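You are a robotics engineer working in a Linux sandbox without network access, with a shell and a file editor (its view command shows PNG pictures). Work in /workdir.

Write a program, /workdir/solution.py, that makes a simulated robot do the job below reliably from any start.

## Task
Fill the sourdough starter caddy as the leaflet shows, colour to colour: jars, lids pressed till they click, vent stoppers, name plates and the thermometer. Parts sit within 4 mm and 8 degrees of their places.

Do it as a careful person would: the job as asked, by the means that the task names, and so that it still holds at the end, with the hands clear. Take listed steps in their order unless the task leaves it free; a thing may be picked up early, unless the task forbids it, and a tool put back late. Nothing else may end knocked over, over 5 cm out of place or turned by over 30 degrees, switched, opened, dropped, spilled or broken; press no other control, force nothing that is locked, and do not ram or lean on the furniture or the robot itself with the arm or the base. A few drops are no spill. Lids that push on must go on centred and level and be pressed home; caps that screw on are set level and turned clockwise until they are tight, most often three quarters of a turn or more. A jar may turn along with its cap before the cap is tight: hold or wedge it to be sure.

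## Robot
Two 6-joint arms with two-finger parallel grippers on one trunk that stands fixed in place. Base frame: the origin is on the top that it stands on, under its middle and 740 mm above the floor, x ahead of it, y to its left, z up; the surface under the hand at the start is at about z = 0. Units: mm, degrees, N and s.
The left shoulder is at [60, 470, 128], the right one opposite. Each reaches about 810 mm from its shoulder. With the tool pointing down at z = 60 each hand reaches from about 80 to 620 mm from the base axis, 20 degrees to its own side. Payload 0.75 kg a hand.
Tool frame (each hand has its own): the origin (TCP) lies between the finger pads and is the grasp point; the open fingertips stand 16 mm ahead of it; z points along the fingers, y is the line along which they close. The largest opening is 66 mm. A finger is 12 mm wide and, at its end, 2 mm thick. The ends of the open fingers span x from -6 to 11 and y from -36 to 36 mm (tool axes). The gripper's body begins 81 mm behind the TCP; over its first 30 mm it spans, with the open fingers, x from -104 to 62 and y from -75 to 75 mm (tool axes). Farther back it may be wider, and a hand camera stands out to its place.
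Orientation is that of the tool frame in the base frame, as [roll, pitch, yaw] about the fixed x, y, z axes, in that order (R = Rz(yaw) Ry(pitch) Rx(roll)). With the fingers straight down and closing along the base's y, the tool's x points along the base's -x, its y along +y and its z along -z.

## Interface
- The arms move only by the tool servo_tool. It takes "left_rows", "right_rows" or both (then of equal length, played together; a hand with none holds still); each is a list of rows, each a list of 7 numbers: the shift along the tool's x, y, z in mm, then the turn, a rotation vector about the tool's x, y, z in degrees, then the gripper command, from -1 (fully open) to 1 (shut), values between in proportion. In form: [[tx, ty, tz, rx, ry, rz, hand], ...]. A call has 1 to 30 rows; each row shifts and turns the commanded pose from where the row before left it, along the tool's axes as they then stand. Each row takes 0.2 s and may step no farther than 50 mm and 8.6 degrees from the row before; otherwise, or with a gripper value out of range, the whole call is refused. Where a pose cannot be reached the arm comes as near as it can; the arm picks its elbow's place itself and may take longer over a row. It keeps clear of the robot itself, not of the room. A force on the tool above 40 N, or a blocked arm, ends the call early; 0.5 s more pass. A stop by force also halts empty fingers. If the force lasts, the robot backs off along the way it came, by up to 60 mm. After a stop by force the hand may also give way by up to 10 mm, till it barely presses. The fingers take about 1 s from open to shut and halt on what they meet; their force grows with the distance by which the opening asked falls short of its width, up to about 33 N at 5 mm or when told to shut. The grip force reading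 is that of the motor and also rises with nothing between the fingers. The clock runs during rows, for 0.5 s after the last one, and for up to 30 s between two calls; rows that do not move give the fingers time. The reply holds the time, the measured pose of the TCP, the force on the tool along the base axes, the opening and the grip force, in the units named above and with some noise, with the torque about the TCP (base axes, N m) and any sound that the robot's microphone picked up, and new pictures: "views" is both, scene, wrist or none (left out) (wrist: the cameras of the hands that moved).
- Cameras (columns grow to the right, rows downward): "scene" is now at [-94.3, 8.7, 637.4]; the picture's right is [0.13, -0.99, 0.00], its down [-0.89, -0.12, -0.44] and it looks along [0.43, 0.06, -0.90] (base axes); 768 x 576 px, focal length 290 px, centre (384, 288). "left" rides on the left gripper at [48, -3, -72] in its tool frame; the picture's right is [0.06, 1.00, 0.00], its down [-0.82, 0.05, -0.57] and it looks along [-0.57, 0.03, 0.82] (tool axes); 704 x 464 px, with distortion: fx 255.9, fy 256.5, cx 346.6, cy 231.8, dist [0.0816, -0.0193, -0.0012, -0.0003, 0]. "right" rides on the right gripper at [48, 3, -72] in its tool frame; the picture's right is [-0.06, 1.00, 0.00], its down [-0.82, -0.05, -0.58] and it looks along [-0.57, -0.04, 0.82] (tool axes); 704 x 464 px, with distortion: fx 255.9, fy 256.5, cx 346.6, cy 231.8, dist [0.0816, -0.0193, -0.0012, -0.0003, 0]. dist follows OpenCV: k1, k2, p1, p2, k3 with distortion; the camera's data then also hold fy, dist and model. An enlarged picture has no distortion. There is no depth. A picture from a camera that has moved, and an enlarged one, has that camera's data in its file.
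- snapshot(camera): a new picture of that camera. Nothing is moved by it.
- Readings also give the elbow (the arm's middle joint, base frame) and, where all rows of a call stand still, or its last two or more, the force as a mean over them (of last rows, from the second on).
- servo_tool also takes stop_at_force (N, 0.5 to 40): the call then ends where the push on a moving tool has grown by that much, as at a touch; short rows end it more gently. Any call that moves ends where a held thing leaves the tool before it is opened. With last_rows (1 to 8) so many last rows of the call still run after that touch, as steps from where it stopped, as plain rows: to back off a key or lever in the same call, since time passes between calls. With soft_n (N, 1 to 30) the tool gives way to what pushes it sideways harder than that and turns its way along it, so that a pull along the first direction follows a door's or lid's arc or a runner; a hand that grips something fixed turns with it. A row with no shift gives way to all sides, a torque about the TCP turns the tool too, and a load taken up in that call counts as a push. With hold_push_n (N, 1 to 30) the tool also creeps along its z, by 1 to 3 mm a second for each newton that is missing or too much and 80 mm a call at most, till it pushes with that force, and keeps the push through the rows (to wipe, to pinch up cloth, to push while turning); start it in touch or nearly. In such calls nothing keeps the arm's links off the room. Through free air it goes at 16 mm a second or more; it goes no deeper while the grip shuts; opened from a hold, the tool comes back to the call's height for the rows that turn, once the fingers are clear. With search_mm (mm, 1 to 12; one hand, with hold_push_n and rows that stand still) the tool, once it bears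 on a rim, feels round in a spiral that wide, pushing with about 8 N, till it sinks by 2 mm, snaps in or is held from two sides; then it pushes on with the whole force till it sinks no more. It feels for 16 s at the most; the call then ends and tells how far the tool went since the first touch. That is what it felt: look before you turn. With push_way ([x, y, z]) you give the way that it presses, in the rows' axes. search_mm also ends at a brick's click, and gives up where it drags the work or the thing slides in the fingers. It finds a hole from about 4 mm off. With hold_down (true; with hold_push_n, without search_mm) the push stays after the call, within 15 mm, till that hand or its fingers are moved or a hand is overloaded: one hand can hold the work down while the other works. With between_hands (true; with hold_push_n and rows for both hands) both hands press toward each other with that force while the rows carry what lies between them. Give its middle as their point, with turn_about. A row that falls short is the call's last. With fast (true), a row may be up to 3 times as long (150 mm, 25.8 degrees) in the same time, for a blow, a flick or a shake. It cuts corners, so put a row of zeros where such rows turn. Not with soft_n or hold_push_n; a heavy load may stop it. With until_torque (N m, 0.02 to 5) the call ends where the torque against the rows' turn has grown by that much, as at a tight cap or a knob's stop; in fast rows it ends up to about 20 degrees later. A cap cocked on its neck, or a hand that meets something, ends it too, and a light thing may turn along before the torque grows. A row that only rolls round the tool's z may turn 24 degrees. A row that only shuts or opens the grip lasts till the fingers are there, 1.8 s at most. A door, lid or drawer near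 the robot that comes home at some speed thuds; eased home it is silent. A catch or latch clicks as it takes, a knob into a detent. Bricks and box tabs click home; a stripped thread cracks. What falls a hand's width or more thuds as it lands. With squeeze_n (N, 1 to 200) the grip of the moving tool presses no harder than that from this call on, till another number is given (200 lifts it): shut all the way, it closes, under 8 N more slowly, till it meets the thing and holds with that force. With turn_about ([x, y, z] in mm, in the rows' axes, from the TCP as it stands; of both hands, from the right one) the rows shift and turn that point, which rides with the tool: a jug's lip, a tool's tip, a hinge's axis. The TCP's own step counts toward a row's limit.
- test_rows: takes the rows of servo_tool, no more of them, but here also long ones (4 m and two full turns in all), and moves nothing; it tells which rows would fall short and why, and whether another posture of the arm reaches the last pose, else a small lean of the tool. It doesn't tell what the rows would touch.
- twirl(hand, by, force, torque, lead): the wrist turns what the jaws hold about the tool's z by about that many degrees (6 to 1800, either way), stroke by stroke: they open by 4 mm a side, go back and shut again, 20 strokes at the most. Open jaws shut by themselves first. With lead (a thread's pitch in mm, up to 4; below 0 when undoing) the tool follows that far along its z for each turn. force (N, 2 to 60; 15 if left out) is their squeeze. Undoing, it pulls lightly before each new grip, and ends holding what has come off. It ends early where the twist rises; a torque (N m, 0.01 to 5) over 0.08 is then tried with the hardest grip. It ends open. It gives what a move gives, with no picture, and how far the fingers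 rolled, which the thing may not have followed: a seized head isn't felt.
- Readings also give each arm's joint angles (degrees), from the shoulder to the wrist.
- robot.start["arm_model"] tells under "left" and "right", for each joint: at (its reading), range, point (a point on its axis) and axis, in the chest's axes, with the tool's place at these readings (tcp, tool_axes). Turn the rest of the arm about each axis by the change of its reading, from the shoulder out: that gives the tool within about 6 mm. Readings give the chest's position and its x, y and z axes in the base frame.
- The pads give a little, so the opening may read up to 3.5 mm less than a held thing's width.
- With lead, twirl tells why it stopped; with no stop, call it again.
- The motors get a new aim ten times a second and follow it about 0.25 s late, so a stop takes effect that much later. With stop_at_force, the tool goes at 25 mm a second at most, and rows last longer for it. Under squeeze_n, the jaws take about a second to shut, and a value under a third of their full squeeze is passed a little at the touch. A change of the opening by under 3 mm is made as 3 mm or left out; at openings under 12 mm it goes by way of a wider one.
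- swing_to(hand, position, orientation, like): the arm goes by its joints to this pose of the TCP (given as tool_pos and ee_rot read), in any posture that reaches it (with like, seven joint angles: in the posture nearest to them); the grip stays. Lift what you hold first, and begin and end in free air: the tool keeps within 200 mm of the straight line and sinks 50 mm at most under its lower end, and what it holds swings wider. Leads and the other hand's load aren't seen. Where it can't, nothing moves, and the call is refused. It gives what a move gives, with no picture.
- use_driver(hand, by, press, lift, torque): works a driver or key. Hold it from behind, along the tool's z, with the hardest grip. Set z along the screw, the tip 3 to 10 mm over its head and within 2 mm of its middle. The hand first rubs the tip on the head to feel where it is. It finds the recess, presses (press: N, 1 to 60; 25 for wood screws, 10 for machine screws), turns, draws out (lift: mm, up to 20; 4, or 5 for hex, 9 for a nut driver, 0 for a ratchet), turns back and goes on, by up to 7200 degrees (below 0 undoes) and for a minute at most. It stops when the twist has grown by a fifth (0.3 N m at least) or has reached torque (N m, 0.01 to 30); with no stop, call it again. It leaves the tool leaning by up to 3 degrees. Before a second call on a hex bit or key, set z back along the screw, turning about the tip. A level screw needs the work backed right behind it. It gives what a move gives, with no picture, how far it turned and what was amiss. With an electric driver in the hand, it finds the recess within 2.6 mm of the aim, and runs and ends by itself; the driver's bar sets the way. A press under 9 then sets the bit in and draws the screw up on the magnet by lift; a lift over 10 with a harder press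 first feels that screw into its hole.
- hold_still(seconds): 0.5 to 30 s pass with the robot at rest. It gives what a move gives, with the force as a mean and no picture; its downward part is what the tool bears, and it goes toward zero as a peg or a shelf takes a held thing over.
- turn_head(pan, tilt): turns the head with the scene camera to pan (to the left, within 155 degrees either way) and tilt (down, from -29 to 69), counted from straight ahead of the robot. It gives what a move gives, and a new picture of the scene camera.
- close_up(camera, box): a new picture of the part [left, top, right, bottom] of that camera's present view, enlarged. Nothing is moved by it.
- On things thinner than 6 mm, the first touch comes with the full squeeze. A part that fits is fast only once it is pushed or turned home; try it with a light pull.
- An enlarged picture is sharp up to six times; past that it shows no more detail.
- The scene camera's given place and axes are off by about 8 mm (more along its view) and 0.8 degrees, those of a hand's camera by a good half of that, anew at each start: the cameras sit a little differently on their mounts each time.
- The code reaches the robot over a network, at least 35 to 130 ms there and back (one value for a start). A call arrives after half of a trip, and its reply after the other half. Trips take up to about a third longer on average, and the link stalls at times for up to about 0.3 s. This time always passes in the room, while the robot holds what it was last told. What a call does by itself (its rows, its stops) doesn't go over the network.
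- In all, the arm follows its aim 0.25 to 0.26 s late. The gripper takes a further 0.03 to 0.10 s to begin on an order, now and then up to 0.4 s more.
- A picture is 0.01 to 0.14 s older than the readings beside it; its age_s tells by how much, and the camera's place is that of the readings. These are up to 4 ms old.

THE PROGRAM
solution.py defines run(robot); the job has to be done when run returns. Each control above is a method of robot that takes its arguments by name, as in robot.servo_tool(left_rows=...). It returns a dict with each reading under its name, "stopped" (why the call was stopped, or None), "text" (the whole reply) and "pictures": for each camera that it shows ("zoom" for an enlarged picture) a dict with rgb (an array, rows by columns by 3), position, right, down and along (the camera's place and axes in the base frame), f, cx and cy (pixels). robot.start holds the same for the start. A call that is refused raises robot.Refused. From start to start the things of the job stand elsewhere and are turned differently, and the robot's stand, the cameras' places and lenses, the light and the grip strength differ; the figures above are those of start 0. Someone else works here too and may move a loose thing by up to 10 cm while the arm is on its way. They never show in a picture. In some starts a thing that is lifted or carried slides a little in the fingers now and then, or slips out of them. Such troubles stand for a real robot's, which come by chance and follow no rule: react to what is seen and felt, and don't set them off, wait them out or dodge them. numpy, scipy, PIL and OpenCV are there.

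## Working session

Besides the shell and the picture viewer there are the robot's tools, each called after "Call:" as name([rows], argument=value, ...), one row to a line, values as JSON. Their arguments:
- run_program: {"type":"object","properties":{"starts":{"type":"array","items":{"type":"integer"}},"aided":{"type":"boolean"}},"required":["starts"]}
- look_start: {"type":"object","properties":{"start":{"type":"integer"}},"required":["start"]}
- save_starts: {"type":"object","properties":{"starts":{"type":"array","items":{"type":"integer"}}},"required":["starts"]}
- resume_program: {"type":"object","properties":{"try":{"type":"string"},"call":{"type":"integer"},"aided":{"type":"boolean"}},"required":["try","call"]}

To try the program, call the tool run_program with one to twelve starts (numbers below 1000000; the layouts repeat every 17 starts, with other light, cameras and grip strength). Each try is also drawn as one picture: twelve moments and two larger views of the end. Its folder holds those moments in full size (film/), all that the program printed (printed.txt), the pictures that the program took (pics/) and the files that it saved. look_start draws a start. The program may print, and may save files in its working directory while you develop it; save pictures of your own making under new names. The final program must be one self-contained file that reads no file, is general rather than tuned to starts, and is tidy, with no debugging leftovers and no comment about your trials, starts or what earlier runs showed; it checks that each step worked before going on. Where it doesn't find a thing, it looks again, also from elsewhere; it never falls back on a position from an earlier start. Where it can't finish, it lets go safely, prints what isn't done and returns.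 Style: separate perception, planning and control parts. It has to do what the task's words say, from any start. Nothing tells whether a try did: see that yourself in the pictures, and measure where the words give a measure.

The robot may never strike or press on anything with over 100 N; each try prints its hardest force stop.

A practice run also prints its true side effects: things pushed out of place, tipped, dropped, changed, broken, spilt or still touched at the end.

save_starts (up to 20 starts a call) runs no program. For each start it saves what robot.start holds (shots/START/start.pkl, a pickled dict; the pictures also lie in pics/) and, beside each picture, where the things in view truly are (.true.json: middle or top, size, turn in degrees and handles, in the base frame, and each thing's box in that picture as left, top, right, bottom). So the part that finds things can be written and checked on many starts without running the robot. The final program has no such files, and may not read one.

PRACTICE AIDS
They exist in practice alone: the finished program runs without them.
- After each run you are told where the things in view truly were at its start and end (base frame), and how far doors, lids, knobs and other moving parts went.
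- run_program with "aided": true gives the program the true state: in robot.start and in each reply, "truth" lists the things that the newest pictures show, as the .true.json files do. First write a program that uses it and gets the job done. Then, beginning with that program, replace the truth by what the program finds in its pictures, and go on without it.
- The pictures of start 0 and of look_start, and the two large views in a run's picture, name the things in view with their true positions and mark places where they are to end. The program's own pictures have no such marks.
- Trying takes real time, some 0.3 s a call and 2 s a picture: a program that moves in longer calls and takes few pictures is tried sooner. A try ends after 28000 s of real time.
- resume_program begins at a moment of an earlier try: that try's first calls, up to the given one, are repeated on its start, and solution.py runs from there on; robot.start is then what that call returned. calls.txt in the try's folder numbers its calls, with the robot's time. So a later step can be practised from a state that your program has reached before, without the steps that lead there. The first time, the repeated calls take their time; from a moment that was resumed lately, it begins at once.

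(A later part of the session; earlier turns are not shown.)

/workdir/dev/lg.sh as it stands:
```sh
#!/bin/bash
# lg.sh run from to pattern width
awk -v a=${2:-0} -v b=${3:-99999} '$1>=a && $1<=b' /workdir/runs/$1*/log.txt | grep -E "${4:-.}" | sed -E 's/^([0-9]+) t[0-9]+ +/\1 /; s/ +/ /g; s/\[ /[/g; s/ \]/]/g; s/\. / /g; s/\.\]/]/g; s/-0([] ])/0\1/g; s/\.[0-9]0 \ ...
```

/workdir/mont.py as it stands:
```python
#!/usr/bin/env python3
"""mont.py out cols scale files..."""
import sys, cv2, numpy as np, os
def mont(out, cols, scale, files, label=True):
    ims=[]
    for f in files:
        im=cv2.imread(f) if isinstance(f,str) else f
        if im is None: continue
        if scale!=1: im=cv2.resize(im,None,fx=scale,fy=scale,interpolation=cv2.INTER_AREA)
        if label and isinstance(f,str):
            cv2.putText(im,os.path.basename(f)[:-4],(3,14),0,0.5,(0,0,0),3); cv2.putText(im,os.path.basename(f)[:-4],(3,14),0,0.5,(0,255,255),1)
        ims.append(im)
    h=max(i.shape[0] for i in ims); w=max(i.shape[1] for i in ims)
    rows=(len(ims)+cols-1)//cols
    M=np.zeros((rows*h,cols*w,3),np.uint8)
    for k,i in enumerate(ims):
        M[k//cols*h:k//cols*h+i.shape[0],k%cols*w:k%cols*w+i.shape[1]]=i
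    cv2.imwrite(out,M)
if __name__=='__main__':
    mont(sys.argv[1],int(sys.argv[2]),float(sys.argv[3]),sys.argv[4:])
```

```bash
cd /workdir; cat src/30_find.py
```

```text
# ======================================================================================
# Perception: finding things
# ======================================================================================

def find_camera_mount(views, nominal):
    """The camera's pose in the tool frame, from views that are posed in the tool frame."""
    offsets = grid(range(-12, 13), range(-11, 12), range(-16, 17, 2))
    score = 0
    for view in views:
        edges, = finger_outline(view, np.eye(4))
        dark = cv2.GaussianBlur(likeness(view.rgb, "dark"), (0, 0), 2)
        pixels = view.project(edges.points[::2] + offsets[:, None])
        inside, outside = (sample(dark, pixels + way * edges.normals[::2], np.nan) for way in (3, -3))
        score = score + np.nansum(inside - outside, 1)
    fit = fit_pose(views, finger_outline, shift(offsets[score.argmax()]), [6] * 3 + [0.3] * 3, (6, 4, 2, 2))
    dbg('fingers', fit.support, difference(fit.pose, np.eye(4)))  #dbg
    return inverse(fit.pose) @ nominal if fit.support > 0.5 else None


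def steel_on_wood(view, scale):
    """Bright lines next to wood, for a picture with about so many pixels to the mm."""
    steel = likeness(view.rgb, "steel")
    ridges = cv2.GaussianBlur(steel, (0, 0), 2 * scale) - cv2.GaussianBlur(steel, (0, 0), 6 * scale)
    wood = cv2.GaussianBlur(likeness(view.rgb, "wood"), (0, 0), 6 * scale)
    return np.clip(ridges, -0.5, 0.5) * np.minimum(3 * wood, 1) * (view.cover() > 5e3)


def find_caddy_roughly_known(view, caddy, pivot):
    """The caddy in a view whose own pose may be off by some degrees about the pivot."""
    evidence = steel_on_wood(view, view.focal / length(caddy[:3, 3] - view.pose[:3, 3]))
    points = placed(caddy, np.concatenate(steel_curves())[::3, 0])
    angles = np.arange(-8.75, 9, 1.25)
    swings = shift(pivot) @ frame(turn(grid(angles, angles, angles))) @ shift(-pivot)
    fits = []
    for rise in (-8, 0, 8):
        score = sample(evidence, view.project(placed(swings, points + rise * Z))).sum(1)
        fits += [fit_pose([view], caddy_outline, swing @ shift(rise * Z) @ caddy, [30] * 3 + [5] * 3, (9, 6, 4, 3, 2))
                 for swing in swings[np.argsort(-score)[:2]]]
    return max(fits, key=lambda fit: fit.count)


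def from_above(view, height, step=4):
    """Evenly spaced spots on a level square round the robot's work, and their colours."""
    steps = np.arange(-840, 841, step, dtype=np.float32)
    spots = np.stack(np.broadcast_arrays(300 + steps, steps[:, None], np.float32(height)), -1)
    return spots, sample(view.rgb, view.project(spots))


def find_table(view):
    spots, rgb = from_above(view, 0)
    seen = cv2.morphologyEx(np.uint8(likeness(rgb, "table") > 0.95), cv2.MORPH_OPEN, np.ones((9, 9)))
    xs, ys = spots[0, seen.sum(0) > 100, 0], spots[seen.sum(1) > 60, 0, 1]
    return box(np.ptp(xs) / 2, np.ptp(ys) / 2, -30, 0, (xs[0] + xs[-1]) / 2, (ys[0] + ys[-1]) / 2)


def best_rectangles(spots, evidence, shape, count):
    """Scores and poses, up to half a turn, with which a box's footprint covers most evidence."""
    middle, step = (len(spots) // 2,) * 2, spots[0, 1, 0] - spots[0, 0, 0]
    for _ in range(count):
        places = []
        for yaw in range(-90, 90, 3):
            turning = cv2.getRotationMatrix2D(middle, yaw, 1)
            turned = cv2.warpAffine(evidence, turning, evidence.shape)
            _, score, _, pixel = cv2.minMaxLoc(cv2.blur(turned, (int(2 * shape.a / step), int(2 * shape.b / step))))
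            column, row = (cv2.invertAffineTransform(turning) @ (*pixel, 1)).round().clip(0, len(spots) - 1)
            places.append((score, frame(about(Z, yaw), spots[int(row), int(column)] * [1, 1, 0])))
        score, pose = max(places, key=lambda place: place[0])
        evidence = evidence * (shape.at(pose).distance(spots) > 10)
        yield score, pose


def find_slabs(view, table, slab, cue, count):
    spots, rgb = from_above(view, slab.high)
    return best_rectangles(spots, likeness(rgb, cue) * (table.distance(spots) < slab.high + 1), slab, count)


def fit_slab(view, outline, poses, spread, solids=()):
    view = view.around(poses[0][:3, 3], 260)
    sight = unit(poses[0][:3, 3] - view.pose[:3, 3])
    offsets = grid(range(-20, 21, 4), range(-20, 21, 4), np.linspace(-1, 1, 7) * spread[2]) @ [X, Y, sight]
    poses = seek(view, outline, poses, offsets, 3, solids)
    fits = [fit_pose([view], outline, pose, spread, (14, 10, 6, 4, 3, 2, 2), solids) for pose in poses]
    return max(fits, key=lambda fit: fit.count)


def find_caddy(view, table):
    (_, pose), = find_slabs(view, table, BOARD, "wood", 1)
    return fit_slab(view, caddy_outline, [pose, pose @ frame(about(Z, 180))], [30, 30, 0.1, 0.01, 0.01, 10])


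def find_mats(view, table):
    """The parts boards, the left one first."""
    fits = [fit_slab(view, mat_outline, [pose], [40, 40, 40, 3, 3, 10]) for _, pose in find_slabs(view, table, MAT, "mat", 2)]
    return sorted(fits, key=lambda fit: -fit.pose[1, 3])


def levelling(view, fits):
    """The change of the camera's pose that puts flat things, fitted freely, on the table."""
    eye = view.pose[:3, 3]

    def change(values):
        return shift(eye + values[0] * Z) @ frame(turn([*values[1:], 0])) @ shift(-eye)

    def residuals(values):
        misses = [np.linalg.solve(np.linalg.cholesky(fit.covariance[2:5, 2:5]),
                                  difference(change(values) @ fit.pose, levelled(fit.pose))[2:5]) for fit in fits]
        return np.r_[np.concatenate(misses) / 2, values / [12, 1, 1]]

    return change(least_squares(residuals, np.zeros(3), loss="soft_l1").x)


def levelled(pose):
    return frame(about(Z, heading(pose[:3, 0])), pose[:3, 3] * [1, 1, 0])


def find_leaflet(view, table):
    middle = table.pose[:3, 3] + 0.6 * table.a * X
    poses = [frame(about(Z, yaw) @ about(Y, LEAFLET_LEAN), middle) for yaw in range(-24, 25, 4)]
    poses = seek(view.shrunk(3), leaflet_outline, poses, grid(range(-160, 161, 10), range(-400, 401, 12), [0]), 2)
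    fits = [fit_pose([view], leaflet_outline, pose, [20, 20, 0.1, 0.1, 0.1, 5], (12, 8, 4, 3)) for pose in poses[:2]]
    return max(fits, key=lambda fit: fit.count)


def read_colour_order(view, leaflet):
    """The colours of the lids from left to right in the leaflet's last panel, the view from above."""
    spots = grid([0], np.arange(-LEAFLET.b, -LEAFLET.b / 2 + 2), np.arange(20, 0.35 * LEAFLET.high))
    rgb = sample(view.rgb, view.project(placed(leaflet, spots))).reshape(len(set(spots[:, 1])), -1, 3)
    lids = {}
    for colour in COLOURS:
        _, strength, _, (_, across) = cv2.minMaxLoc(cv2.blur(likeness(rgb, colour), (13, 13)))
        if strength > 0.15:
            lids[colour] = across
    dbg('leaflet', lids)  #dbg
    if len(lids) == len(COLOURS) and np.ptp(np.diff(sorted(lids.values()))) < 9:
        return sorted(lids, key=lids.get, reverse=True)
    return None


@functools.cache
def surface(kind):
    """Points on a part's surface."""
    points = []
    for solid in SHAPES[kind]:
        corners = solid.corners(12)
        foot, top = corners[corners[:, 2] == solid.low], corners[corners[:, 2] == solid.high]
        points.extend(np.linspace(foot, top, int((solid.high - solid.low) / 15) + 2))
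    return np.concatenate(points)


def hovering(bench, kind, pose):
    """How far a part's lowest point is over what lies under it."""
    points = placed(pose, surface(kind))
    return (points[:, 2] - bench.floor(points + 0.1 * (pose[:3, 3] - points))).min()


def brought_to_rest(view, bench, kind, pose):
    """Slides a pose along the line of sight till the part rests on what lies under it."""
    sight = view.pose[:3, 3] - pose[:3, 3]
    poses = [shift(rise * sight / sight[2]) @ pose for rise in sorted(range(-12, 19), key=abs)]
    return min(poses, key=lambda pose: max(abs(hovering(bench, kind, pose)), 0.6))


def standing_out(view, colour, scale):
    """A map of the pixels that have a colour; for none, of those that are whiter than the ground."""
    if colour:
        return likeness(view.rgb, colour)
    blue = view.rgb[..., 2]
    ground = cv2.medianBlur(blue, 2 * int(32 * scale) + 1)
    return likeness(view.rgb, "grey") * ramp(blue / (ground + np.float32(1)), 0.95, 1.2)


def likely_spots(view, bench, colour, count):
    """Places on the table, the likeliest first, that have a colour and hold no known part."""
    view = view.shrunk(2)
    scale = view.scale(view.at_height(view.centre, 0))
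    known = bench.others() + ROBOT_BASE + ([] if colour else [LEAFLET.at(bench.leaflet)])
    evidence = standing_out(view, colour, scale) * (view.cover(known) > 5e3)
    evidence = cv2.GaussianBlur(evidence, (0, 0), 6 * scale)
    rows, columns = np.nonzero((evidence >= cv2.dilate(evidence, np.ones((11, 11)))) & (evidence > 0.08))
    spots = view.at_height(np.c_[columns, rows][np.argsort(-evidence[rows, columns])], 20)
    behind, aside, _ = placed(inverse(bench.leaflet), spots).T
    on_leaflet = (behind > 15) & (np.abs(aside) < LEAFLET.b + 0.4 * behind)
    chosen = []
    for spot in spots[(bench.table.distance(spots) < 21) & ~on_leaflet]:
        if len(chosen) < count and all(length(spot - other) > 22 for other in chosen):
            chosen.append(spot)
    return chosen


def perches(view, bench, kind):
    """Spots in view on the jars or lids that this kind of part goes on."""
    spots = [placed(home, 14 * spoke) for home in bench.homes(kind) for spoke in spokes(4) if kind in BENEATH]
    return [spot for spot in spots if view.shows(spot, 10)]


def resting_poses(view, bench, part, spot):
    """The ways in which a part may lie so that its most telling side is seen at a spot."""
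    for rotation in RESTING[part.kind]:
        landmark = rotation @ part_outline(part)(view, frame(rotation, spot))[0].points.mean(0)
        rise = landmark[2] - (surface(part.kind) @ rotation[2]).min()
        low, high = (bench.floor(view.at_height(view.project(spot), rise + level) - landmark * (part.kind == "jar"))
                     for level in (MAT.high / 2, LID_TOP))
        floor = high if high == LID_TOP else min(low, BOARD.high)
        yield frame(rotation, view.at_height(view.project(spot), floor + rise) - landmark)


def mark_of(fit):
    """How much to believe in a part's fit; upright is the likeliest."""
    return fit.support * min(1, fit.count / 25) + 0.06 * fit.pose[2, 2]


def solidity(view, part, pose):
    """How much of a stopper's cap has its colour; the outlines of the other parts tell enough."""
    if part.kind != "stopper":
        return 1
    cap = placed(pose, np.r_[3 * spokes(8), 6 * spokes(16)] + 12 * Z)
    return likeness(sample(view.rgb, view.project(cap)), "grey").mean()


def is_convincing(fit, kind):
    return mark_of(fit) > (0.78 if kind == "stopper" else 0.55)


def fit_loose_part(view, bench, part, spot, guesses=()):
    """The best of a part's resting poses near a spot, and of some guesses."""
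    view = view.around(spot, 35 if part.kind == "stopper" else 85)
    others, spans = bench.others(part) + bench.fittings()[-1:], np.array([5, 4, 3, 2, 2]) * max(1, view.scale(spot) / 2)
    steps = np.arange(-10, 11, 2) if part.kind == "stopper" else np.arange(-20, 21, 2.5)
    offsets, blur = grid(steps, steps, [0]), 1.6 * view.scale(spot)
    for home in bench.homes(part.kind):
        if length(view.project(home[:3, 3]) - view.project(spot)) < 40 * view.scale(spot):
            pose, = seek(view, part_outline(part, sunk=True), [home], offsets / 3, blur, others)
            fit = fit_pose([view], part_outline(part, sunk=True), pose, [3, 3, 0.3, 0.3, 0.3, 0.5], spans, others)
            if fit.support > 0.65 and solidity(view, part, fit.pose) > 0.7:
                return replace(fit, pose=frame(fit.pose[:3, :3], [*fit.pose[:2, 3], home[2, 3]]))
    poses = seek(view, part_outline(part), resting_poses(view, bench, part, spot), offsets, blur, others)
    poses = poses[:3] + [pose for pose in poses[3:] if pose[2, 2] > 0.99][:1]
    poses += seek(view, part_outline(part), guesses, offsets, blur, others)
    leans = [1.5 if part.kind == "stopper" or (part.kind == "plate" and pose[2, 2] > 0.9) else 8 for pose in poses]
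    fit = max((fit_pose([view], part_outline(part), pose, [10, 10, 1, lean, lean, 8], spans, others)
               for pose, lean in zip(poses, leans)), key=mark_of)
    return replace(fit, pose=brought_to_rest(view, bench, part.kind, fit.pose),
                   support=fit.support * ramp(solidity(view, part, fit.pose), -0.5, 0.25))


def read_plate(view, part, pose):
    """Turns the pose of a lying plate face up, with the lettering in its upper half."""
    if part.kind != "plate" or pose[2, 2] > 0.9:
        return pose
    pose = pose @ frame(about(Z, 180 * (pose[2, 1] > 0)))
    upper, lower = (sample(view.rgb, view.project(placed(pose, grid(range(-18, 19), [-2.5], way * np.arange(3, 9)))))
                    for way in (1, -1))
    dbg('  lettering', upper.std(0), lower.std(0))  #dbg
    return pose @ frame(about(Y, 180 * (lower.std(0).sum() > upper.std(0).sum())))


def laid_thermometer(bench, dial, bearing):
    """How the thermometer rests with its dial over a spot and its stem along a bearing."""
    reaches, height = np.arange(10, 112, 4), bench.floor(dial) + DIAL.a
    floors = bench.floor(dial + reaches[:, None] * about(Z, bearing)[:, 0])
    rise = np.degrees(np.arctan2(floors + STEM.a - height, reaches).max())
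    return frame(about(Z, bearing) @ about(Y, -90 - rise), [*dial[:2], height]) @ shift(-DIAL_MIDDLE)


def fit_thermometer(view, bench, part, dial, bearing):
    """Finds a lying thermometer's stem near a guess, then tries the dial all along that line."""
    poses = [laid_thermometer(bench, dial, bearing + swing) for swing in np.arange(-15, 16, 1.5)]
    view, outline, others = view.around(poses[10][:3, 3], 100), part_outline(part), bench.others(part)
    scale, axes = view.scale(dial), about(Z, bearing)

    def best_fit(starts):
        spans = np.array([5, 4, 3, 2, 2]) * max(0.8, scale / 2)
        return max((fit_pose([view], outline, start, [10, 10, 1.5, 2, 2, 8], spans, others) for start in starts), key=mark_of)

    fit = best_fit(seek(view, outline, poses, grid(range(-21, 22, 3), range(-14, 15), [0]) @ axes.T, max(1.7, 0.8 * scale), others)[:10])
    fit = best_fit(shift(np.arange(-18, 19, 3)[:, None] * axes[:, 0]) @ fit.pose)
    return replace(fit, pose=brought_to_rest(view, bench, part.kind, fit.pose))


def thermometer_fits(view, bench, part):
    """Fits the thermometer, either way round, to the clearest thin lines not accounted for."""
    spots, rgb = from_above(view, 10, 2)
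    thin = ramp(cv2.absdiff(rgb, cv2.medianBlur(rgb, 9)).max(-1).astype(np.float32), 6, 22)
    known = bench.others() + bench.fittings() + bench.mat_rims() + ROBOT_BASE
    known += [replace(LEAFLET, a=12, b=LEAFLET.b + 8, low=-8).at(bench.leaflet), BOARD.at(bench.caddy)]
    thin *= (sample(view.cover(known), view.project(spots)) > 5e3) & (bench.table.distance(spots - 25 * Z) < -12)
    thin *= np.min([length((spots - shoulder)[..., :2]) for shoulder in SHOULDER.values()], 0) < 760
    for strength, stem in best_rectangles(spots, thin, box(45, 2, 0, 10), 4):
        if strength > 0.2:
            for dial in placed(stem, [(55, 0, 10), (-55, 0, 10)]):
                fit = fit_thermometer(view, bench, part, dial, heading(stem[:3, 3] - dial))
                yield replace(fit, support=fit.support * min(1, 0.5 + strength))


def suspicion(bench, fit, kind):
    """Grows with each time that a part was sought in vain where this fit has it."""
    return sum(0.3 for sought, spot in bench.mirages if sought == kind and length(spot - fit.pose[:3, 3]) < 25)


def find_parts(view, bench):
    """Gives a pose to each part that has none and that the view shows."""
    for colour, kinds in [(colour, STEPS) for colour in COLOURS] + [(None, ["thermometer"]), (None, ["stopper"])]:
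        wanted = [part for part in bench.parts if part.pose is None and part.colour == colour and part.kind in kinds]
        if not wanted:
            continue
        if kinds == ["thermometer"]:
            finds = [(fit, "thermometer") for fit in thermometer_fits(view, bench, wanted[0])]
        else:
            spots = likely_spots(view, bench, colour, len(wanted) + (2 if colour else 10))
            finds = [(fit_loose_part(view, bench, part, spot), kind)
                     for kind, part in {part.kind: part for part in wanted}.items()
                     for spot in spots + perches(view, bench, kind)]
        finds.sort(key=lambda find: suspicion(bench, *find) - mark_of(find[0]))
        dbg(colour, [(k[:3], round(float(mark_of(f)), 2), f.pose[:2, 3].round().tolist()) for f, k in finds[:len(wanted) + 2]])  #dbg
        for fit, kind in finds:
            takers = [part for part in wanted if part.kind == kind and part.pose is None]
            core = placed(fit.pose, surface(kind) * 0.7)
            if takers and is_convincing(fit, kind) and all((solid.distance(core) < 0).mean() < 0.15 for solid in bench.others()):
                takers[0].pose = read_plate(view, takers[0], fit.pose)


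def refit(views, outline, pose, spread, solids=(), axes=np.eye(3)):
    """Fits an outline that is known to within twice its spread (mm and degrees along the axes)."""
    scale = views[-1].scale(pose[:3, 3])
    offsets = grid(*(1.5 * np.arange(-int(1.4 * doubt), int(1.4 * doubt) + 1) for doubt in spread[:3])) @ axes.T
    start, = seek(views[-1], outline, [pose], offsets[np.argsort(length(offsets))], min(1.2 * scale, 4), solids)
    return fit_pose(views, outline, start, spread, np.maximum(np.array([2.5, 1.5, 1, 0.6, 0.4]) * scale, 2), solids, axes, pose)


def steadied(view, part, pose, expected):
    """Keeps a stopper at its expected distance if it is seen end on, where its chamfer misleads."""
    sight = unit(view.pose[:3, 3] - pose[:3, 3])
    doubt = (part.kind == "stopper") * ramp(angle_between(sight, pose[:3, 2]), 24, 16)
    return shift(doubt * sight * (sight @ (expected - pose)[:3, 3])) @ pose


def refit_part(views, bench, part, pose, spread):
    sunk = part.place is not None or any(length((home - pose)[:3, 3]) < 15 for home in bench.homes(part.kind))
    fit = refit(views, part_outline(part, sunk), pose, spread, bench.others(part))
    return replace(fit, pose=steadied(views[-1], part, fit.pose, pose))


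def find_part_nearby(view, bench, part):
    """How a part lies that is close to where it was thought to be; None if it is not there."""
    if part.kind == "thermometer":
        fit = fit_thermometer(view, bench, part, placed(part.pose, DIAL_MIDDLE), heading(-part.pose[:3, 2]))
    else:
        spot = placed(part.pose, part_outline(part)(view, part.pose)[0].points.mean(0))
        fit = fit_loose_part(view, bench, part, spot, [part.pose])
    pose = read_plate(view, part, aligned(part.kind, fit.pose, part.pose))
    dbg('  nearby', mark_of(fit), difference(pose, part.pose))  #dbg
    return pose if mark_of(fit) > 0.6 else None


def trace_stem(view, pose, hinge):
    """Pivots a held thermometer about its dial till its stem ends where the view's upright line does."""
    smooth = cv2.GaussianBlur(view.rgb.astype(np.float32), (0, 0), 1.2)
    down, across = (np.abs(slope).max(-1) for slope in np.gradient(smooth, axis=(0, 1)))
    upright, level = (slope / (slope + 1.5) for slope in ((across - down - 0.4).clip(0), (down - 0.3 * across - 1).clip(0)))
    cover, dial = view.cover([replace(DIAL, a=18, b=18).at(pose)]), placed(pose, DIAL.high * Z)
    for step in (1, 0.125):
        outward = np.cross(pose[:3, 2], hinge)
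        swings = step * grid(range(-40, 41), np.arange(-7, 8) * 0.2)
        turns = turn(swings @ [hinge, outward])
        poses = shift(dial) @ frame(turns) @ shift(-dial) @ pose
        points = placed(poses, np.linspace(STEM.low, STEM.high, 80)[:, None] * Z)
        ends = placed(poses, STEM_TIP.low * Z) + STEM_TIP.a * turns @ outward
        left, middle, right = (view.project(points + way * STEM.a * hinge) for way in (-1, 0, 1))
        evidence = (sample(upright, left) + sample(upright, right)) / 2 - 1.5 * sample(level, middle)
        seen = length(np.gradient(middle, axis=1)) * view.shows(points, 3) * (sample(cover, middle) > view.depth(points))
        score = (seen * (evidence - 0.25)).sum(1) + 3 * sample(level, view.project(ends))
        best = (score - np.where(view.shows(ends, 3), 0.05, 2) * length(swings)).argmax()
        pose = poses[best]
    return Fit(pose, seen[best] @ (evidence[best] > 0.25) / max(seen[best].sum(), 20), seen[best].sum())


def fit_in_hand(view, tool, part, held, sunk=False):
    """The pose of a held part in the tool frame; it can slide and pivot between the pads."""
    outline, scale, axes = part_outline(part, sunk), view.scale(tool[:3, 3]), tool[:3, :3]
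    if part.kind != "stopper":      # the fingers hide nothing that is between them, but they shade a stopper's sides
        view = replace(view, blinds=[])
    if part.kind == "thermometer":
        pose = tool @ held if sunk else trace_stem(view, tool @ held, axes[:, 1]).pose
        fit = refit([view], outline, pose, [4, 0.3, 4, 0.7, 1, 0.7], axes=axes)
        fit = fit if sunk else trace_stem(view, fit.pose, axes[:, 1])
    else:
        pivoted = tool @ shift(FINGERTIP / 2) @ frame(about(Y, range(-60, 61, 6))) @ shift(-FINGERTIP / 2) @ held
        offsets = grid(np.arange(-9, 10, 1.5), [0], np.arange(-9, 13, 1.5)) @ axes.T
        starts = [tool @ held] + seek(view, outline, pivoted, offsets, 0.8 * scale)[:2]
        spans = np.maximum(np.array([2.5, 1.5, 1, 0.6, 0.4]) * scale, 2)
        fits = [fit_pose([view], outline, start, [3, 0.3, 3, 0.7, 8, 0.7], spans, (), axes, tool @ held) for start in starts]
        fit = max(fits, key=lambda fit: fit.count * (1.05 if fit is fits[0] else 1))
    return replace(fit, pose=aligned(part.kind, inverse(tool) @ steadied(view, part, fit.pose, tool @ held), held))
```

```bash
cd /workdir; dev/lg.sh 025_start820104 460 467 '.' 230; dev/lg.sh 025_start820104 948 955 '.' 230;  dev/lg.sh 025_start820104 1024 1056 'nearby|second|settle|gripped' 230; ls runs/025_start820104/o | awk -F_ '($1>=460 && $1<=467)||($1>=948&&$1<=955)||($1>=755&&$1<=760)' | grep jpg
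```

```text
460 survey caddy 0.97 230 [0.1 0 0 0 0 0]
460 survey lr 0.99/111 ly 0.99/110 lg 0.99/110 lb 0.94/101 pr 1.00/69 py 0.97/68 pg 1.00/70 pb 1.00/70 s 1.00/95 s 0.85/64 s 0.93/69 t 0.89/120
460 None [('sto', 0.83, [439.0, -80.0]), ('sto', 0.68, [183.0, -99.0]), ('sto', 0.63, [212.0, -93.0])]
460 bench jr=0 jy=1 jg=2 jb=3 lr=0 ly=1 lg=2 lb=3 pr(163,185,28/0) py(220,285,28/0) pg(165,285,28/0) pb(218,184,28/0) s(245,-520,23/0) s(449,-246,13/0) s(439,-80,9/85) s(472,-204,13/0) t(217,-247,13/84)
460 plan stopper 30.14 [(138, [420.0, -140.0], 'R', 90), (1, [114.0, -45.0], 'R', 56)]
463 nearby 0.99 [-0.5 -1.1 0.4 0.7 -0.5 2.4]
465 second look 0 [-0.2 0 0.8 0.7 -0.8 -0.1] T[0.2 0.7 1.3] tilt 87/90
465 settle 0 [0.7 -0.9 -4.5] [-0.8 1 0.1]
466 TROUBLE the fingers met something on their way to the stopper 
948 inspect 1.00 105 [1.4 -0.4 0.6 0.2 -0.2 0] T[-1 0.1 0] tilt 0/0
948 TASK stopper 3
948 plan stopper 34.66 [(27, [460.0, -180.0], 'R', 90), (1, [354.0, -29.0], 'R', 56)]
951 nearby 0.97 [0.1 0.4 -0.4 -0.6 0.6 0]
953 second look 0.92 [-0.1 -0.1 0.7 1.2 -1.3 -0.1] T[0.2 0.8 1.4] tilt 88/90
953 settle 0 [0.1 -0.6 -4.4] [-1.1 1.2 0.4]
954 TROUBLE the fingers met something on their way to the stopper 
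1027 nearby 0.99 [0 0 -0.5 -0.6 0.6 0.1]
1029 second look 0.72 [0 0.1 1.1 0.4 -0.3 -0.1] T[0.3 0.8 1.8] tilt 87/90
1029 settle 0 [-0.6 1.1 -1.1] [-0.9 0.1 0.4]
1032 settle 2 [-0.6 -1.7 -9.2] [-1.5 -2.4 -8.9] BEARS [1.6 0 -0.2]
1033 gripped 0.00 22.90 2.30
1050 nearby 0.99 [-0.6 0 -1.2 -0.3 0.4 1.1]
1052 second look 0.74 [0.3 -0.1 1.1 0.4 -0.4 -0.4] T[1 0.7 1.7] tilt 87/90
1052 settle 0 [-0.1 1.7 -0.3] [-0.4 0.9 0.4]
1053 settle 0 [-0.7 0.7 -0.8] [-0.2 0.2 0.3]
1054 gripped 16.50 32.60 3.90
0463_near.jpg
0465_second.jpg
0756_held.jpg
0758_held.jpg
0759_caddy.jpg
0948_done.jpg
0951_near.jpg
0953_second.jpg
```

```bash
cd /workdir; cat src/20_vision.py
```

```text
# ======================================================================================
# Perception: pictures, colours and outlines
# ======================================================================================

def camera_pose(picture):
    u, _, v = np.linalg.svd(np.array([picture[axis] for axis in ("right", "down", "along")]).T)
    return frame(u @ v, picture["position"])


def sample(image, pixels, outside=0):
    flat = pixels.reshape(len(pixels), -1, 2).astype(np.float32)
    values = cv2.remap(image, flat, None, cv2.INTER_LINEAR, borderValue=outside)
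    return values.reshape(pixels.shape[:-1] + image.shape[2:])


def paint(image, pixels, value, rim=0):
    """Fills the convex hull of some pixels, and a rim round it."""
    hull = cv2.convexHull(np.round(np.clip(pixels, -2e4, 2e4) * 8).astype(np.int32))
    cv2.fillConvexPoly(image, hull, value, cv2.LINE_8, 3)
    if rim:
        cv2.polylines(image, [hull], True, value, 2 * rim + 1, cv2.LINE_8, 3)


@dataclass
class View:
    """A picture without distortion, with its lens and the pose of its camera."""
    rgb: np.ndarray
    focal: float
    centre: np.ndarray
    pose: np.ndarray
    blinds: list = field(default_factory=list)      # corners of the robot's pieces in the way
    joints: np.ndarray = None                       # of the arm that carries the camera
    opening: float = FULL_OPENING

    def depth(self, points):
        return (points - self.pose[:3, 3]) @ self.pose[:3, 2]

    def project(self, points):
        local = (points - self.pose[:3, 3]) @ self.pose[:3, :3]
        return self.focal * local[..., :2] / np.maximum(local[..., 2:], 5) + self.centre

    def rays(self, pixels):
        flat = (np.asarray(pixels, float) - self.centre) / self.focal
        return flat @ self.pose[:3, :2].T + self.pose[:3, 2]

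    def at_height(self, pixels, height):
        rays = self.rays(pixels)
        return self.pose[:3, 3] + rays * (height - self.pose[2, 3]) / np.minimum(rays[..., 2:], -1e-3)

    def shows(self, points, margin=0):
        pixels, size = self.project(points), np.array(self.rgb.shape[1::-1])
        return ((pixels >= margin) & (pixels < size - margin)).all(-1) & (self.depth(points) > 20)

    def scale(self, point):
        """Pixels to the mm."""
        return self.focal / max(self.depth(point), 20)

    def around(self, point, radius):
        """The piece of the view that shows the surroundings of a point."""
        size = np.array(self.rgb.shape[1::-1])
        middle, half = self.project(point).clip(0, size), 1.3 * radius * self.scale(point)
        (left, top), (right, bottom) = np.clip([middle - half, middle + half], 0, size).astype(int)
        return replace(self, rgb=self.rgb[top:bottom, left:right].copy(), centre=self.centre - (left, top))

    def shrunk(self, factor):
        rgb = cv2.resize(self.rgb, None, fx=1 / factor, fy=1 / factor, interpolation=cv2.INTER_AREA)
        return replace(self, rgb=rgb, focal=self.focal / factor, centre=(self.centre + 0.5) / factor - 0.5)

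    def cover(self, solids=()):
        """For each pixel, the depth beyond which the robot or one of the solids hides things."""
        cover = np.full(self.rgb.shape[:2], 1e4, np.float32)
        hulls = self.blinds + [solid.corners(16) for solid in solids]
        for corners in sorted(hulls, key=lambda corners: -self.depth(corners).mean()):
            if self.depth(corners).max() > 20:
                paint(cover, self.project(corners), float(self.depth(corners).mean()), rim=2)
        return cover


def colour_gains(view, spots):
    """The gains that even out a camera's colour cast, from spots that are mostly bare table."""
    colours = sample(view.rgb, view.project(spots[view.shows(spots)])).astype(float)
    lit = colours[colours[:, 1] >= np.percentile(colours[:, 1], 45)]
    return np.array([185, 170, 138]) / np.median(lit, 0)


def ramp(value, start, end):
    return np.clip((value - start) / (end - start), 0, 1)


def likeness(rgb, cue):
    """How much each pixel looks like a colour or a material; a full step is 1."""
    red, green, blue = np.moveaxis(np.log(rgb.astype(np.float32) + 8), -1, 0)
    if cue == "red":
        return ramp(red - green, 0.55, 0.85) * ramp(green - blue, 0.6, 0.4)
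    if cue == "yellow":
        return ramp(green - blue, 0.45, 0.85) * ramp(red - green, -0.15, 0)
    if cue == "green":
        return ramp(green - red, 0.15, 0.45) * ramp(green - blue, 0, 0.15)
    if cue == "blue":
        return ramp(blue - red, 0.35, 0.75) * ramp(blue - green, 0.05, 0.2)
    if cue == "shaded blue":
        return ramp(blue - red, 0.1, 0.75) * ramp(blue - green, 0.05, 0.2)
    if cue == "wood":
        return (ramp(red - green, 0.14, 0.3) * ramp(red - green, 0.8, 0.65)
                * ramp(green - blue, 0.7, 0.5) * ramp(green, 5.0, 4.8))
    if cue == "mat":
        return (ramp(blue - red, -0.1, 0.05) * ramp(blue - red, 0.55, 0.4)
                * ramp(green, 5.2, 5.05) * ramp(green, 3.9, 4.15) * ramp(green - blue, 0.15, 0.05))
    if cue == "table":
        return ramp(green - blue, 0.1, 0.16) * ramp(green - blue, 0.42, 0.34) * ramp(green, 4.3, 4.5)
    if cue == "white":
        return 3 * np.minimum(red, blue)
    if cue == "neutral":
        return -7 * (np.abs(red - green) + np.abs(green - blue))
    if cue == "grey":
        return ramp(red - blue, 0.24, 0.16) * ramp(red - blue, -0.07, -0.01) * ramp(green, 4.1, 4.4)
    if cue == "light":
        return 2 * np.maximum(np.maximum(red, green), blue)
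    if cue == "steel":
        return 1.5 * (green + blue)
    if cue == "dark":
        return -2 * np.minimum(np.maximum(red, blue), 4.7)
    raise ValueError(cue)


@dataclass
class Edges:
    """Points on a thing's edges (its own frame) and the picture's normals toward the cue.

    Without a cue, as for glass and steel, the first edge met from outside is meant.
    """
    points: np.ndarray
    normals: np.ndarray
    cue: str = None
    weight: float = 1.0

    def only(self, chosen):
        return replace(self, points=self.points[chosen], normals=self.normals[chosen])


def line(start, end, inward, count):
    start, end = np.asarray(start, float), np.asarray(end, float)
    points = start + (end - start) * (np.arange(count)[:, None] + 0.5) / count
    return np.stack(np.broadcast_arrays(points, unit(end - start), inward), 1)


def circle(centre, radius, inside, count):
    out = spokes(count)
    return np.stack([centre + radius * out, np.cross(Z, out), -out if inside else out], 1)


def drawn_edges(view, pose, curves, cue, weight=1.0):
    """Edges along lines and circles: rows of (point, tangent, way to the cue's side)."""
    points, tangents, inward = np.moveaxis(np.concatenate(curves), 1, 0)
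    pixels, ahead, aside = (view.project(placed(pose, points + 0.1 * step))
                            for step in (0, tangents, inward))
    normals = unit((ahead - pixels)[:, ::-1] * [1, -1])
    return Edges(points, normals * np.sign(((aside - pixels) * normals).sum(1))[:, None], cue, weight)


def silhouette(view, pose, solids, cue, weight=1.0, count=130):
    """Edges along the outline of a group of convex solids."""
    loops = []
    for solid in solids:
        corners = solid.corners()
        pixels = view.project(placed(pose, corners))
        order = cv2.convexHull(pixels.astype(np.float32), returnPoints=False)[:, 0]
        sides = pixels[np.roll(order, -1)] - pixels[order]
        loops.append((corners[order], pixels[order], length(sides), unit(sides[:, ::-1] * [-1, 1])))
    spacing = max(sum(loop[2].sum() for loop in loops) / count, 1.5)
    points, normals = [], []
    for own, (corners, _, sizes, inward) in enumerate(loops):
        ends = np.r_[0, np.cumsum(sizes)]
        part, side = np.modf(np.interp(np.arange(spacing / 2, ends[-1], spacing), ends, range(len(ends))))
        side = side.astype(int) % len(corners)
        spots = corners[side] + part[:, None] * (np.roll(corners, -1, 0)[side] - corners[side])
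        beyond = view.project(placed(pose, spots)) - 0.7 * inward[side]
        free = np.ones(len(spots), bool)
        for other, (_, pixels, _, walls) in enumerate(loops):
            if other != own:
                free &= (((beyond[:, None] - pixels) * walls).sum(-1) < 0).any(1)
        points.append(spots[free])
        normals.append(inward[side][free])
    return Edges(np.concatenate(points), np.concatenate(normals), cue, weight)


def match_edges(view, cover, pose, edges, span):
    """Seeks each edge within span pixels; gives where it lies, whether found, whether in sight."""
    points = placed(pose, edges.points)
    pixels = view.project(points)
    steps = np.arange(-2 * np.ceil(span) - 5, 2 * np.ceil(span) + 6) / 2
    probes = pixels[:, None] + steps[:, None] * edges.normals[:, None]
    clear = sample(cover, probes) > view.depth(points)[:, None]
    clear &= ((probes > 1) & (probes < np.array(view.rgb.shape[1::-1]) - 2)).all(-1)
    rgb = sample(view.rgb, probes).astype(np.float32)
    contrast = length(rgb[:, 6:-2] - rgb[:, 2:-6])
    merit = contrast / (contrast + 30) * (contrast > 7) * (clear[:, 8:] & clear[:, :-8])
    if edges.cue:
        alike = np.array([likeness(rgb, cue) for cue in edges.cue.split(" or ")])
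        merit *= np.clip((alike[..., 8:] - alike[..., :-8]).max(0), 0, 1)
    else:
        merit[:, 5:] *= 1 - 0.8 * ramp(np.maximum.accumulate(contrast * clear[:, :-8], 1)[:, :-5], 9, 22)
    peaks = (contrast[:, 1:-1] >= contrast[:, :-2]) & (contrast[:, 1:-1] > contrast[:, 2:])
    merit = merit[:, 1:-1] * peaks * np.exp(-0.5 * (steps[5:-5] / span) ** 2)
    best, rows = merit.argmax(1), np.arange(len(points))
    before, peak, after = (contrast[rows, best + k] for k in range(3))
    offset = steps[5 + best] + 0.25 * (before - after) / np.minimum(before + after - 2 * peak, -1e-3)
    middle = len(steps) // 2
    in_sight = clear[:, middle - 4] & clear[:, middle + 4] & (view.depth(points) > 25)
    found = in_sight & (merit.max(1) > 0.06)
    return pixels + (offset * found)[:, None] * edges.normals, found, in_sight


def seek(view, outline, poses, offsets, blur, solids=()):
    """Gives each pose the offset at which its outline is seen best; the best poses come first."""
    cover, maps, ranked = view.cover(solids), {}, []
    for pose in poses:
        score, total = 0, 1e-6
        for edges in outline(view, pose):
            if edges.cue not in maps:
                layers = [likeness(view.rgb, cue) for cue in edges.cue.split(" or ")] if edges.cue else cv2.split(view.rgb / np.float32(40))
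                maps[edges.cue] = [cv2.GaussianBlur(layer, (0, 0), blur) for layer in layers]
            stride = len(edges.points) // 40 + 1
            points, normals = placed(pose, edges.points[::stride]) + offsets[:, None], edges.normals[::stride]
            if len(normals):
                pixels = view.project(points)
                steps = [sample(layer, pixels + 1.3 * blur * normals) - sample(layer, pixels - 1.3 * blur * normals)
                         for layer in maps[edges.cue]]
                steps = np.max(steps if edges.cue else np.abs(steps), 0).clip(0, 0.7)
                hidden = (sample(cover, pixels) < view.depth(points)) | ~view.shows(points, 2 * blur + 1)
                score = score + stride * edges.weight * np.where(hidden, 0.15, steps).sum(1)
                total += stride * edges.weight * len(normals)
        ranked.append((np.max(score) / total, shift(offsets[np.argmax(score)]) @ pose))
    return [pose for _, pose in sorted(ranked, key=lambda entry: -entry[0])]


@dataclass
class Fit:
    pose: np.ndarray
    support: float          # share of the edges in sight that the pictures bear out
    in_sight: float         # how many edges are in sight
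    covariance: np.ndarray = None

    @property
    def count(self):
        return self.support * self.in_sight

    @property
    def refuted(self):
        return self.support < 0.5 and self.in_sight > 15


def fit_pose(views, outline, pose, spread, spans, solids=(), axes=np.eye(3), expected=None):
    """Moves a thing till its outline lies on the pictures' edges.

    spread holds the doubt of the expected pose (shift and turn along the axes), spans the
    search widths in pixels from round to round, solids whatever may hide the thing.
    """
    expected = pose if expected is None else expected
    covers = [view.cover(solids) for view in views]
    prior = np.kron(np.eye(2), axes.T) / np.asarray(spread, float)[:, None]
    prior = prior.T @ prior
    for span in spans:
        scale = max(span / 3, 0.7)
        matches = [(view, edges, *match_edges(view, cover, pose, edges, span))
                   for view, cover in zip(views, covers)
                   for edges in outline(view, pose) if len(edges.points)]
        for _ in range(4):
            information, pull = prior.copy(), prior @ difference(expected, pose)
            borne_out, in_sight = 0, 1e-6
            for view, edges, targets, found, visible in matches:
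                points = placed(pose, edges.points)
                pixels = view.project(points)
                misses = ((targets - pixels) * edges.normals).sum(1)
                slopes = ((view.project(points[:, None] + 0.01 * np.eye(3)) - pixels[:, None])
                          * edges.normals[:, None]).sum(-1) / 0.01
                slopes = np.c_[slopes, np.radians(np.cross(points - pose[:3, 3], slopes))]
                weights = edges.weight * found / (1 + (misses / (1.5 * scale)) ** 2) ** 2 / scale ** 2 / 3
                information += slopes.T @ (slopes * weights[:, None])
                pull += slopes.T @ (weights * misses)
                borne_out += edges.weight * (found & (np.abs(misses) < 2 * scale)).sum()
                in_sight += edges.weight * visible.sum()
            pose = nudged(pose, np.linalg.solve(information, pull))
    return Fit(pose, borne_out / in_sight, in_sight, np.linalg.inv(information))


def finger_outline(view, pose):
    curves = []
    for ends, inward, count in (([(-0.2, -0.1, 16), (7.7, -0.1, 16)], Y, 12),
                                ([(-1.2, -0.1, 16), (-25.2, 6.65, -50)], X + Y, 24),
                                ([(8.7, 2, 16), (20, 26.25, -40)], -X, 24)):
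        for points, mirror in zip(on_fingers(ends, view.opening), (1, -1)):
            curves.append(line(*points, inward * [1, mirror, 1], count))
    return [drawn_edges(view, pose, curves, "dark")]


def steel_curves():
    """The upper edges of the caddy's rings, slots and tube."""
    curves = [circle(TUBE_MOUTH, TUBE_OUTER, True, 12)]
    for x in PLACE_X:
        curves += [circle([x, RING_Y, RING_TOP], RING_OUTER, True, 32),
                   circle([x, RING_Y, RING_TOP - 2], RING_INNER, False, 32)]
        slot = np.array([x, SLOT_Y, SLOT_TOP])
        for way, (half, inward) in itertools.product((1, -1), ((SLOT_INNER, 1), (SLOT_OUTER, -1))):
            side, end = slot + way * half[1] * Y, slot + way * half[0] * X
            curves += [line(side - 25 * X, side + 25 * X, way * inward * Y, 6),
                       line(end - (half[1] - 1) * Y, end + (half[1] - 1) * Y, way * inward * X, 2)]
    return curves


def slab_curves(slab, eye, count):
    """The upper edges of a box whose side faces are turned away from the eye, and the others."""
    far, near = [], []
    for out, half, along in ((X, slab.a, slab.b * Y), (-X, slab.a, slab.b * Y),
                             (Y, slab.b, slab.a * X), (-Y, slab.b, slab.a * X)):
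        facing = eye @ out > half
        middle = out * half + (slab.low if facing else slab.high) * Z
        (near if facing else far).append(line(middle - 0.96 * along, middle + 0.96 * along, -out, count))
    return far, near


def slab_outline(view, pose, slab, cue, foot_weight):
    far, near = slab_curves(slab, placed(inverse(pose), view.pose[:3, 3]), 24)
    return [drawn_edges(view, pose, curves, cue, weight)
            for curves, weight in ((far, 1.0), (near, foot_weight)) if curves]


def caddy_outline(view, pose):
    return [drawn_edges(view, pose, steel_curves(), "steel")] + slab_outline(view, pose, BOARD, "wood", 0.1)


def tube_outline(view, pose):
    """The dark hole at the foot of the tube's funnel."""
    return [drawn_edges(view, pose, [circle(TUBE_MOUTH - 1.5 * Z, TUBE_INNER, True, 48)], "dark")]


def mat_outline(view, pose):
    return slab_outline(view, pose, MAT, "neutral", 0.5)


def leaflet_outline(view, pose):
    left, up = LEAFLET.b * Y, 0.35 * LEAFLET.high * Z
    curves = [line(left, -left, Z, 40), line(left, left + up, -Y, 12), line(-left, up - left, Y, 12)]
    return [drawn_edges(view, pose, curves, "neutral")]


def jar_outline(view, pose, colour):
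    eye = placed(inverse(pose), view.pose[:3, 3])
    curves = []
    for height, inward in ((JAR_BAND.low, Z), (JAR_BAND.high, -Z)):
        rim = circle(height * Z, JAR_BAND.a, True, 72)
        rim[:, 2] = inward
        curves.append(rim[spokes(72) @ eye > JAR_BAND.a + 0.03 * length(eye)])
    if length(eye[:2]) > 1.1 * JAR_BAND.a:
        for way in (1, -1):
            out = about(Z, heading(eye) + way * np.degrees(np.arccos(JAR_BAND.a / length(eye[:2]))))[:, 0]
            curves.append(line(JAR_BAND.a * out + JAR_BAND.low * Z, JAR_BAND.a * out + JAR_BAND.high * Z, -out, 8))
    outline = [drawn_edges(view, pose, curves, colour), silhouette(view, pose, SHAPES["jar"], None, 0.5)]
    if eye[2] > 0.3 * length(eye):
        outline.append(drawn_edges(view, pose, [circle(STARTER_LEVEL[colour] * Z, STARTER_RADIUS, True, 36)], "light", 0.7))
    return outline


def lid_outline(view, pose, colour):
    from_above = placed(inverse(pose), view.pose[:3, 3])[2] > 0
    hole = circle(VENT.high * Z, VENT.a, False, 24) if from_above else circle(-9 * Z, LID_BORE, False, 36)
    return [silhouette(view, pose, SHAPES["lid"], colour), drawn_edges(view, pose, [hole], "light", 0.7)]


def stopper_outline(view, pose, _):
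    plug_in_shade = pose[2, 2] > 0.7
    return [silhouette(view, pose, SHAPES["stopper"][2 if plug_in_shade else 0:], "white or neutral")]


def plate_outline(view, pose, colour):
    return [silhouette(view, pose, SHAPES["plate"], "shaded blue" if colour == "blue" else colour)]


def thermometer_outline(view, pose, _):
    edges = silhouette(view, pose, SHAPES["thermometer"], None, count=260)
    dial = edges.points[:, 2] > DIAL.low - 0.1
    outline = [edges.only(dial), replace(edges.only(~dial), weight=0.5)]
    if view.scale(pose[:3, 3]) > 2.5 and angle_between(view.pose[:3, 3] - placed(pose, DIAL.high * Z), pose[:3, 2]) < 70:
        outline.append(drawn_edges(view, pose, [circle(DIAL_HUB.high * Z, DIAL_HUB.a, False, 20)], "light"))
    return outline


def part_outline(part, sunk=False):
    """The outline function of a part; of a sunk one, the lower end is hidden in its holder."""
    whole = {"jar": jar_outline, "lid": lid_outline, "stopper": stopper_outline,
             "plate": plate_outline, "thermometer": thermometer_outline}[part.kind]
    lowest = SUNK_UP_TO[part.kind] if sunk else -np.inf

    def outline(view, pose):
        groups = [edges.only(edges.points[:, 2] > lowest) for edges in whole(view, pose, part.colour)]
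        return [edges for edges in groups if len(edges.points)]

    return outline
```

```bash
cd /workdir; O=runs/025_start820104/o; python3 mont.py v/a.png 3 0.6 $O/0463_near.jpg $O/0465_second.jpg $O/0759_caddy.jpg $O/0951_near.jpg $O/0953_second.jpg $O/0758_held.jpg; ls runs/025_start820104/ runs/025_start820104/film | head -40
```

```text
runs/025_start820104/:
calls.txt
film
film.png
log.pkl
log.txt
o
pics
printed.txt
solution.py

runs/025_start820104/film:
00_0s.png
01_97s.png
02_196s.png
03_370s.png
04_663s.png
05_885s.png
06_1011s.png
07_1236s.png
08_1478s.png
09_1593s.png
10_1829s.png
11_1935s.png
```

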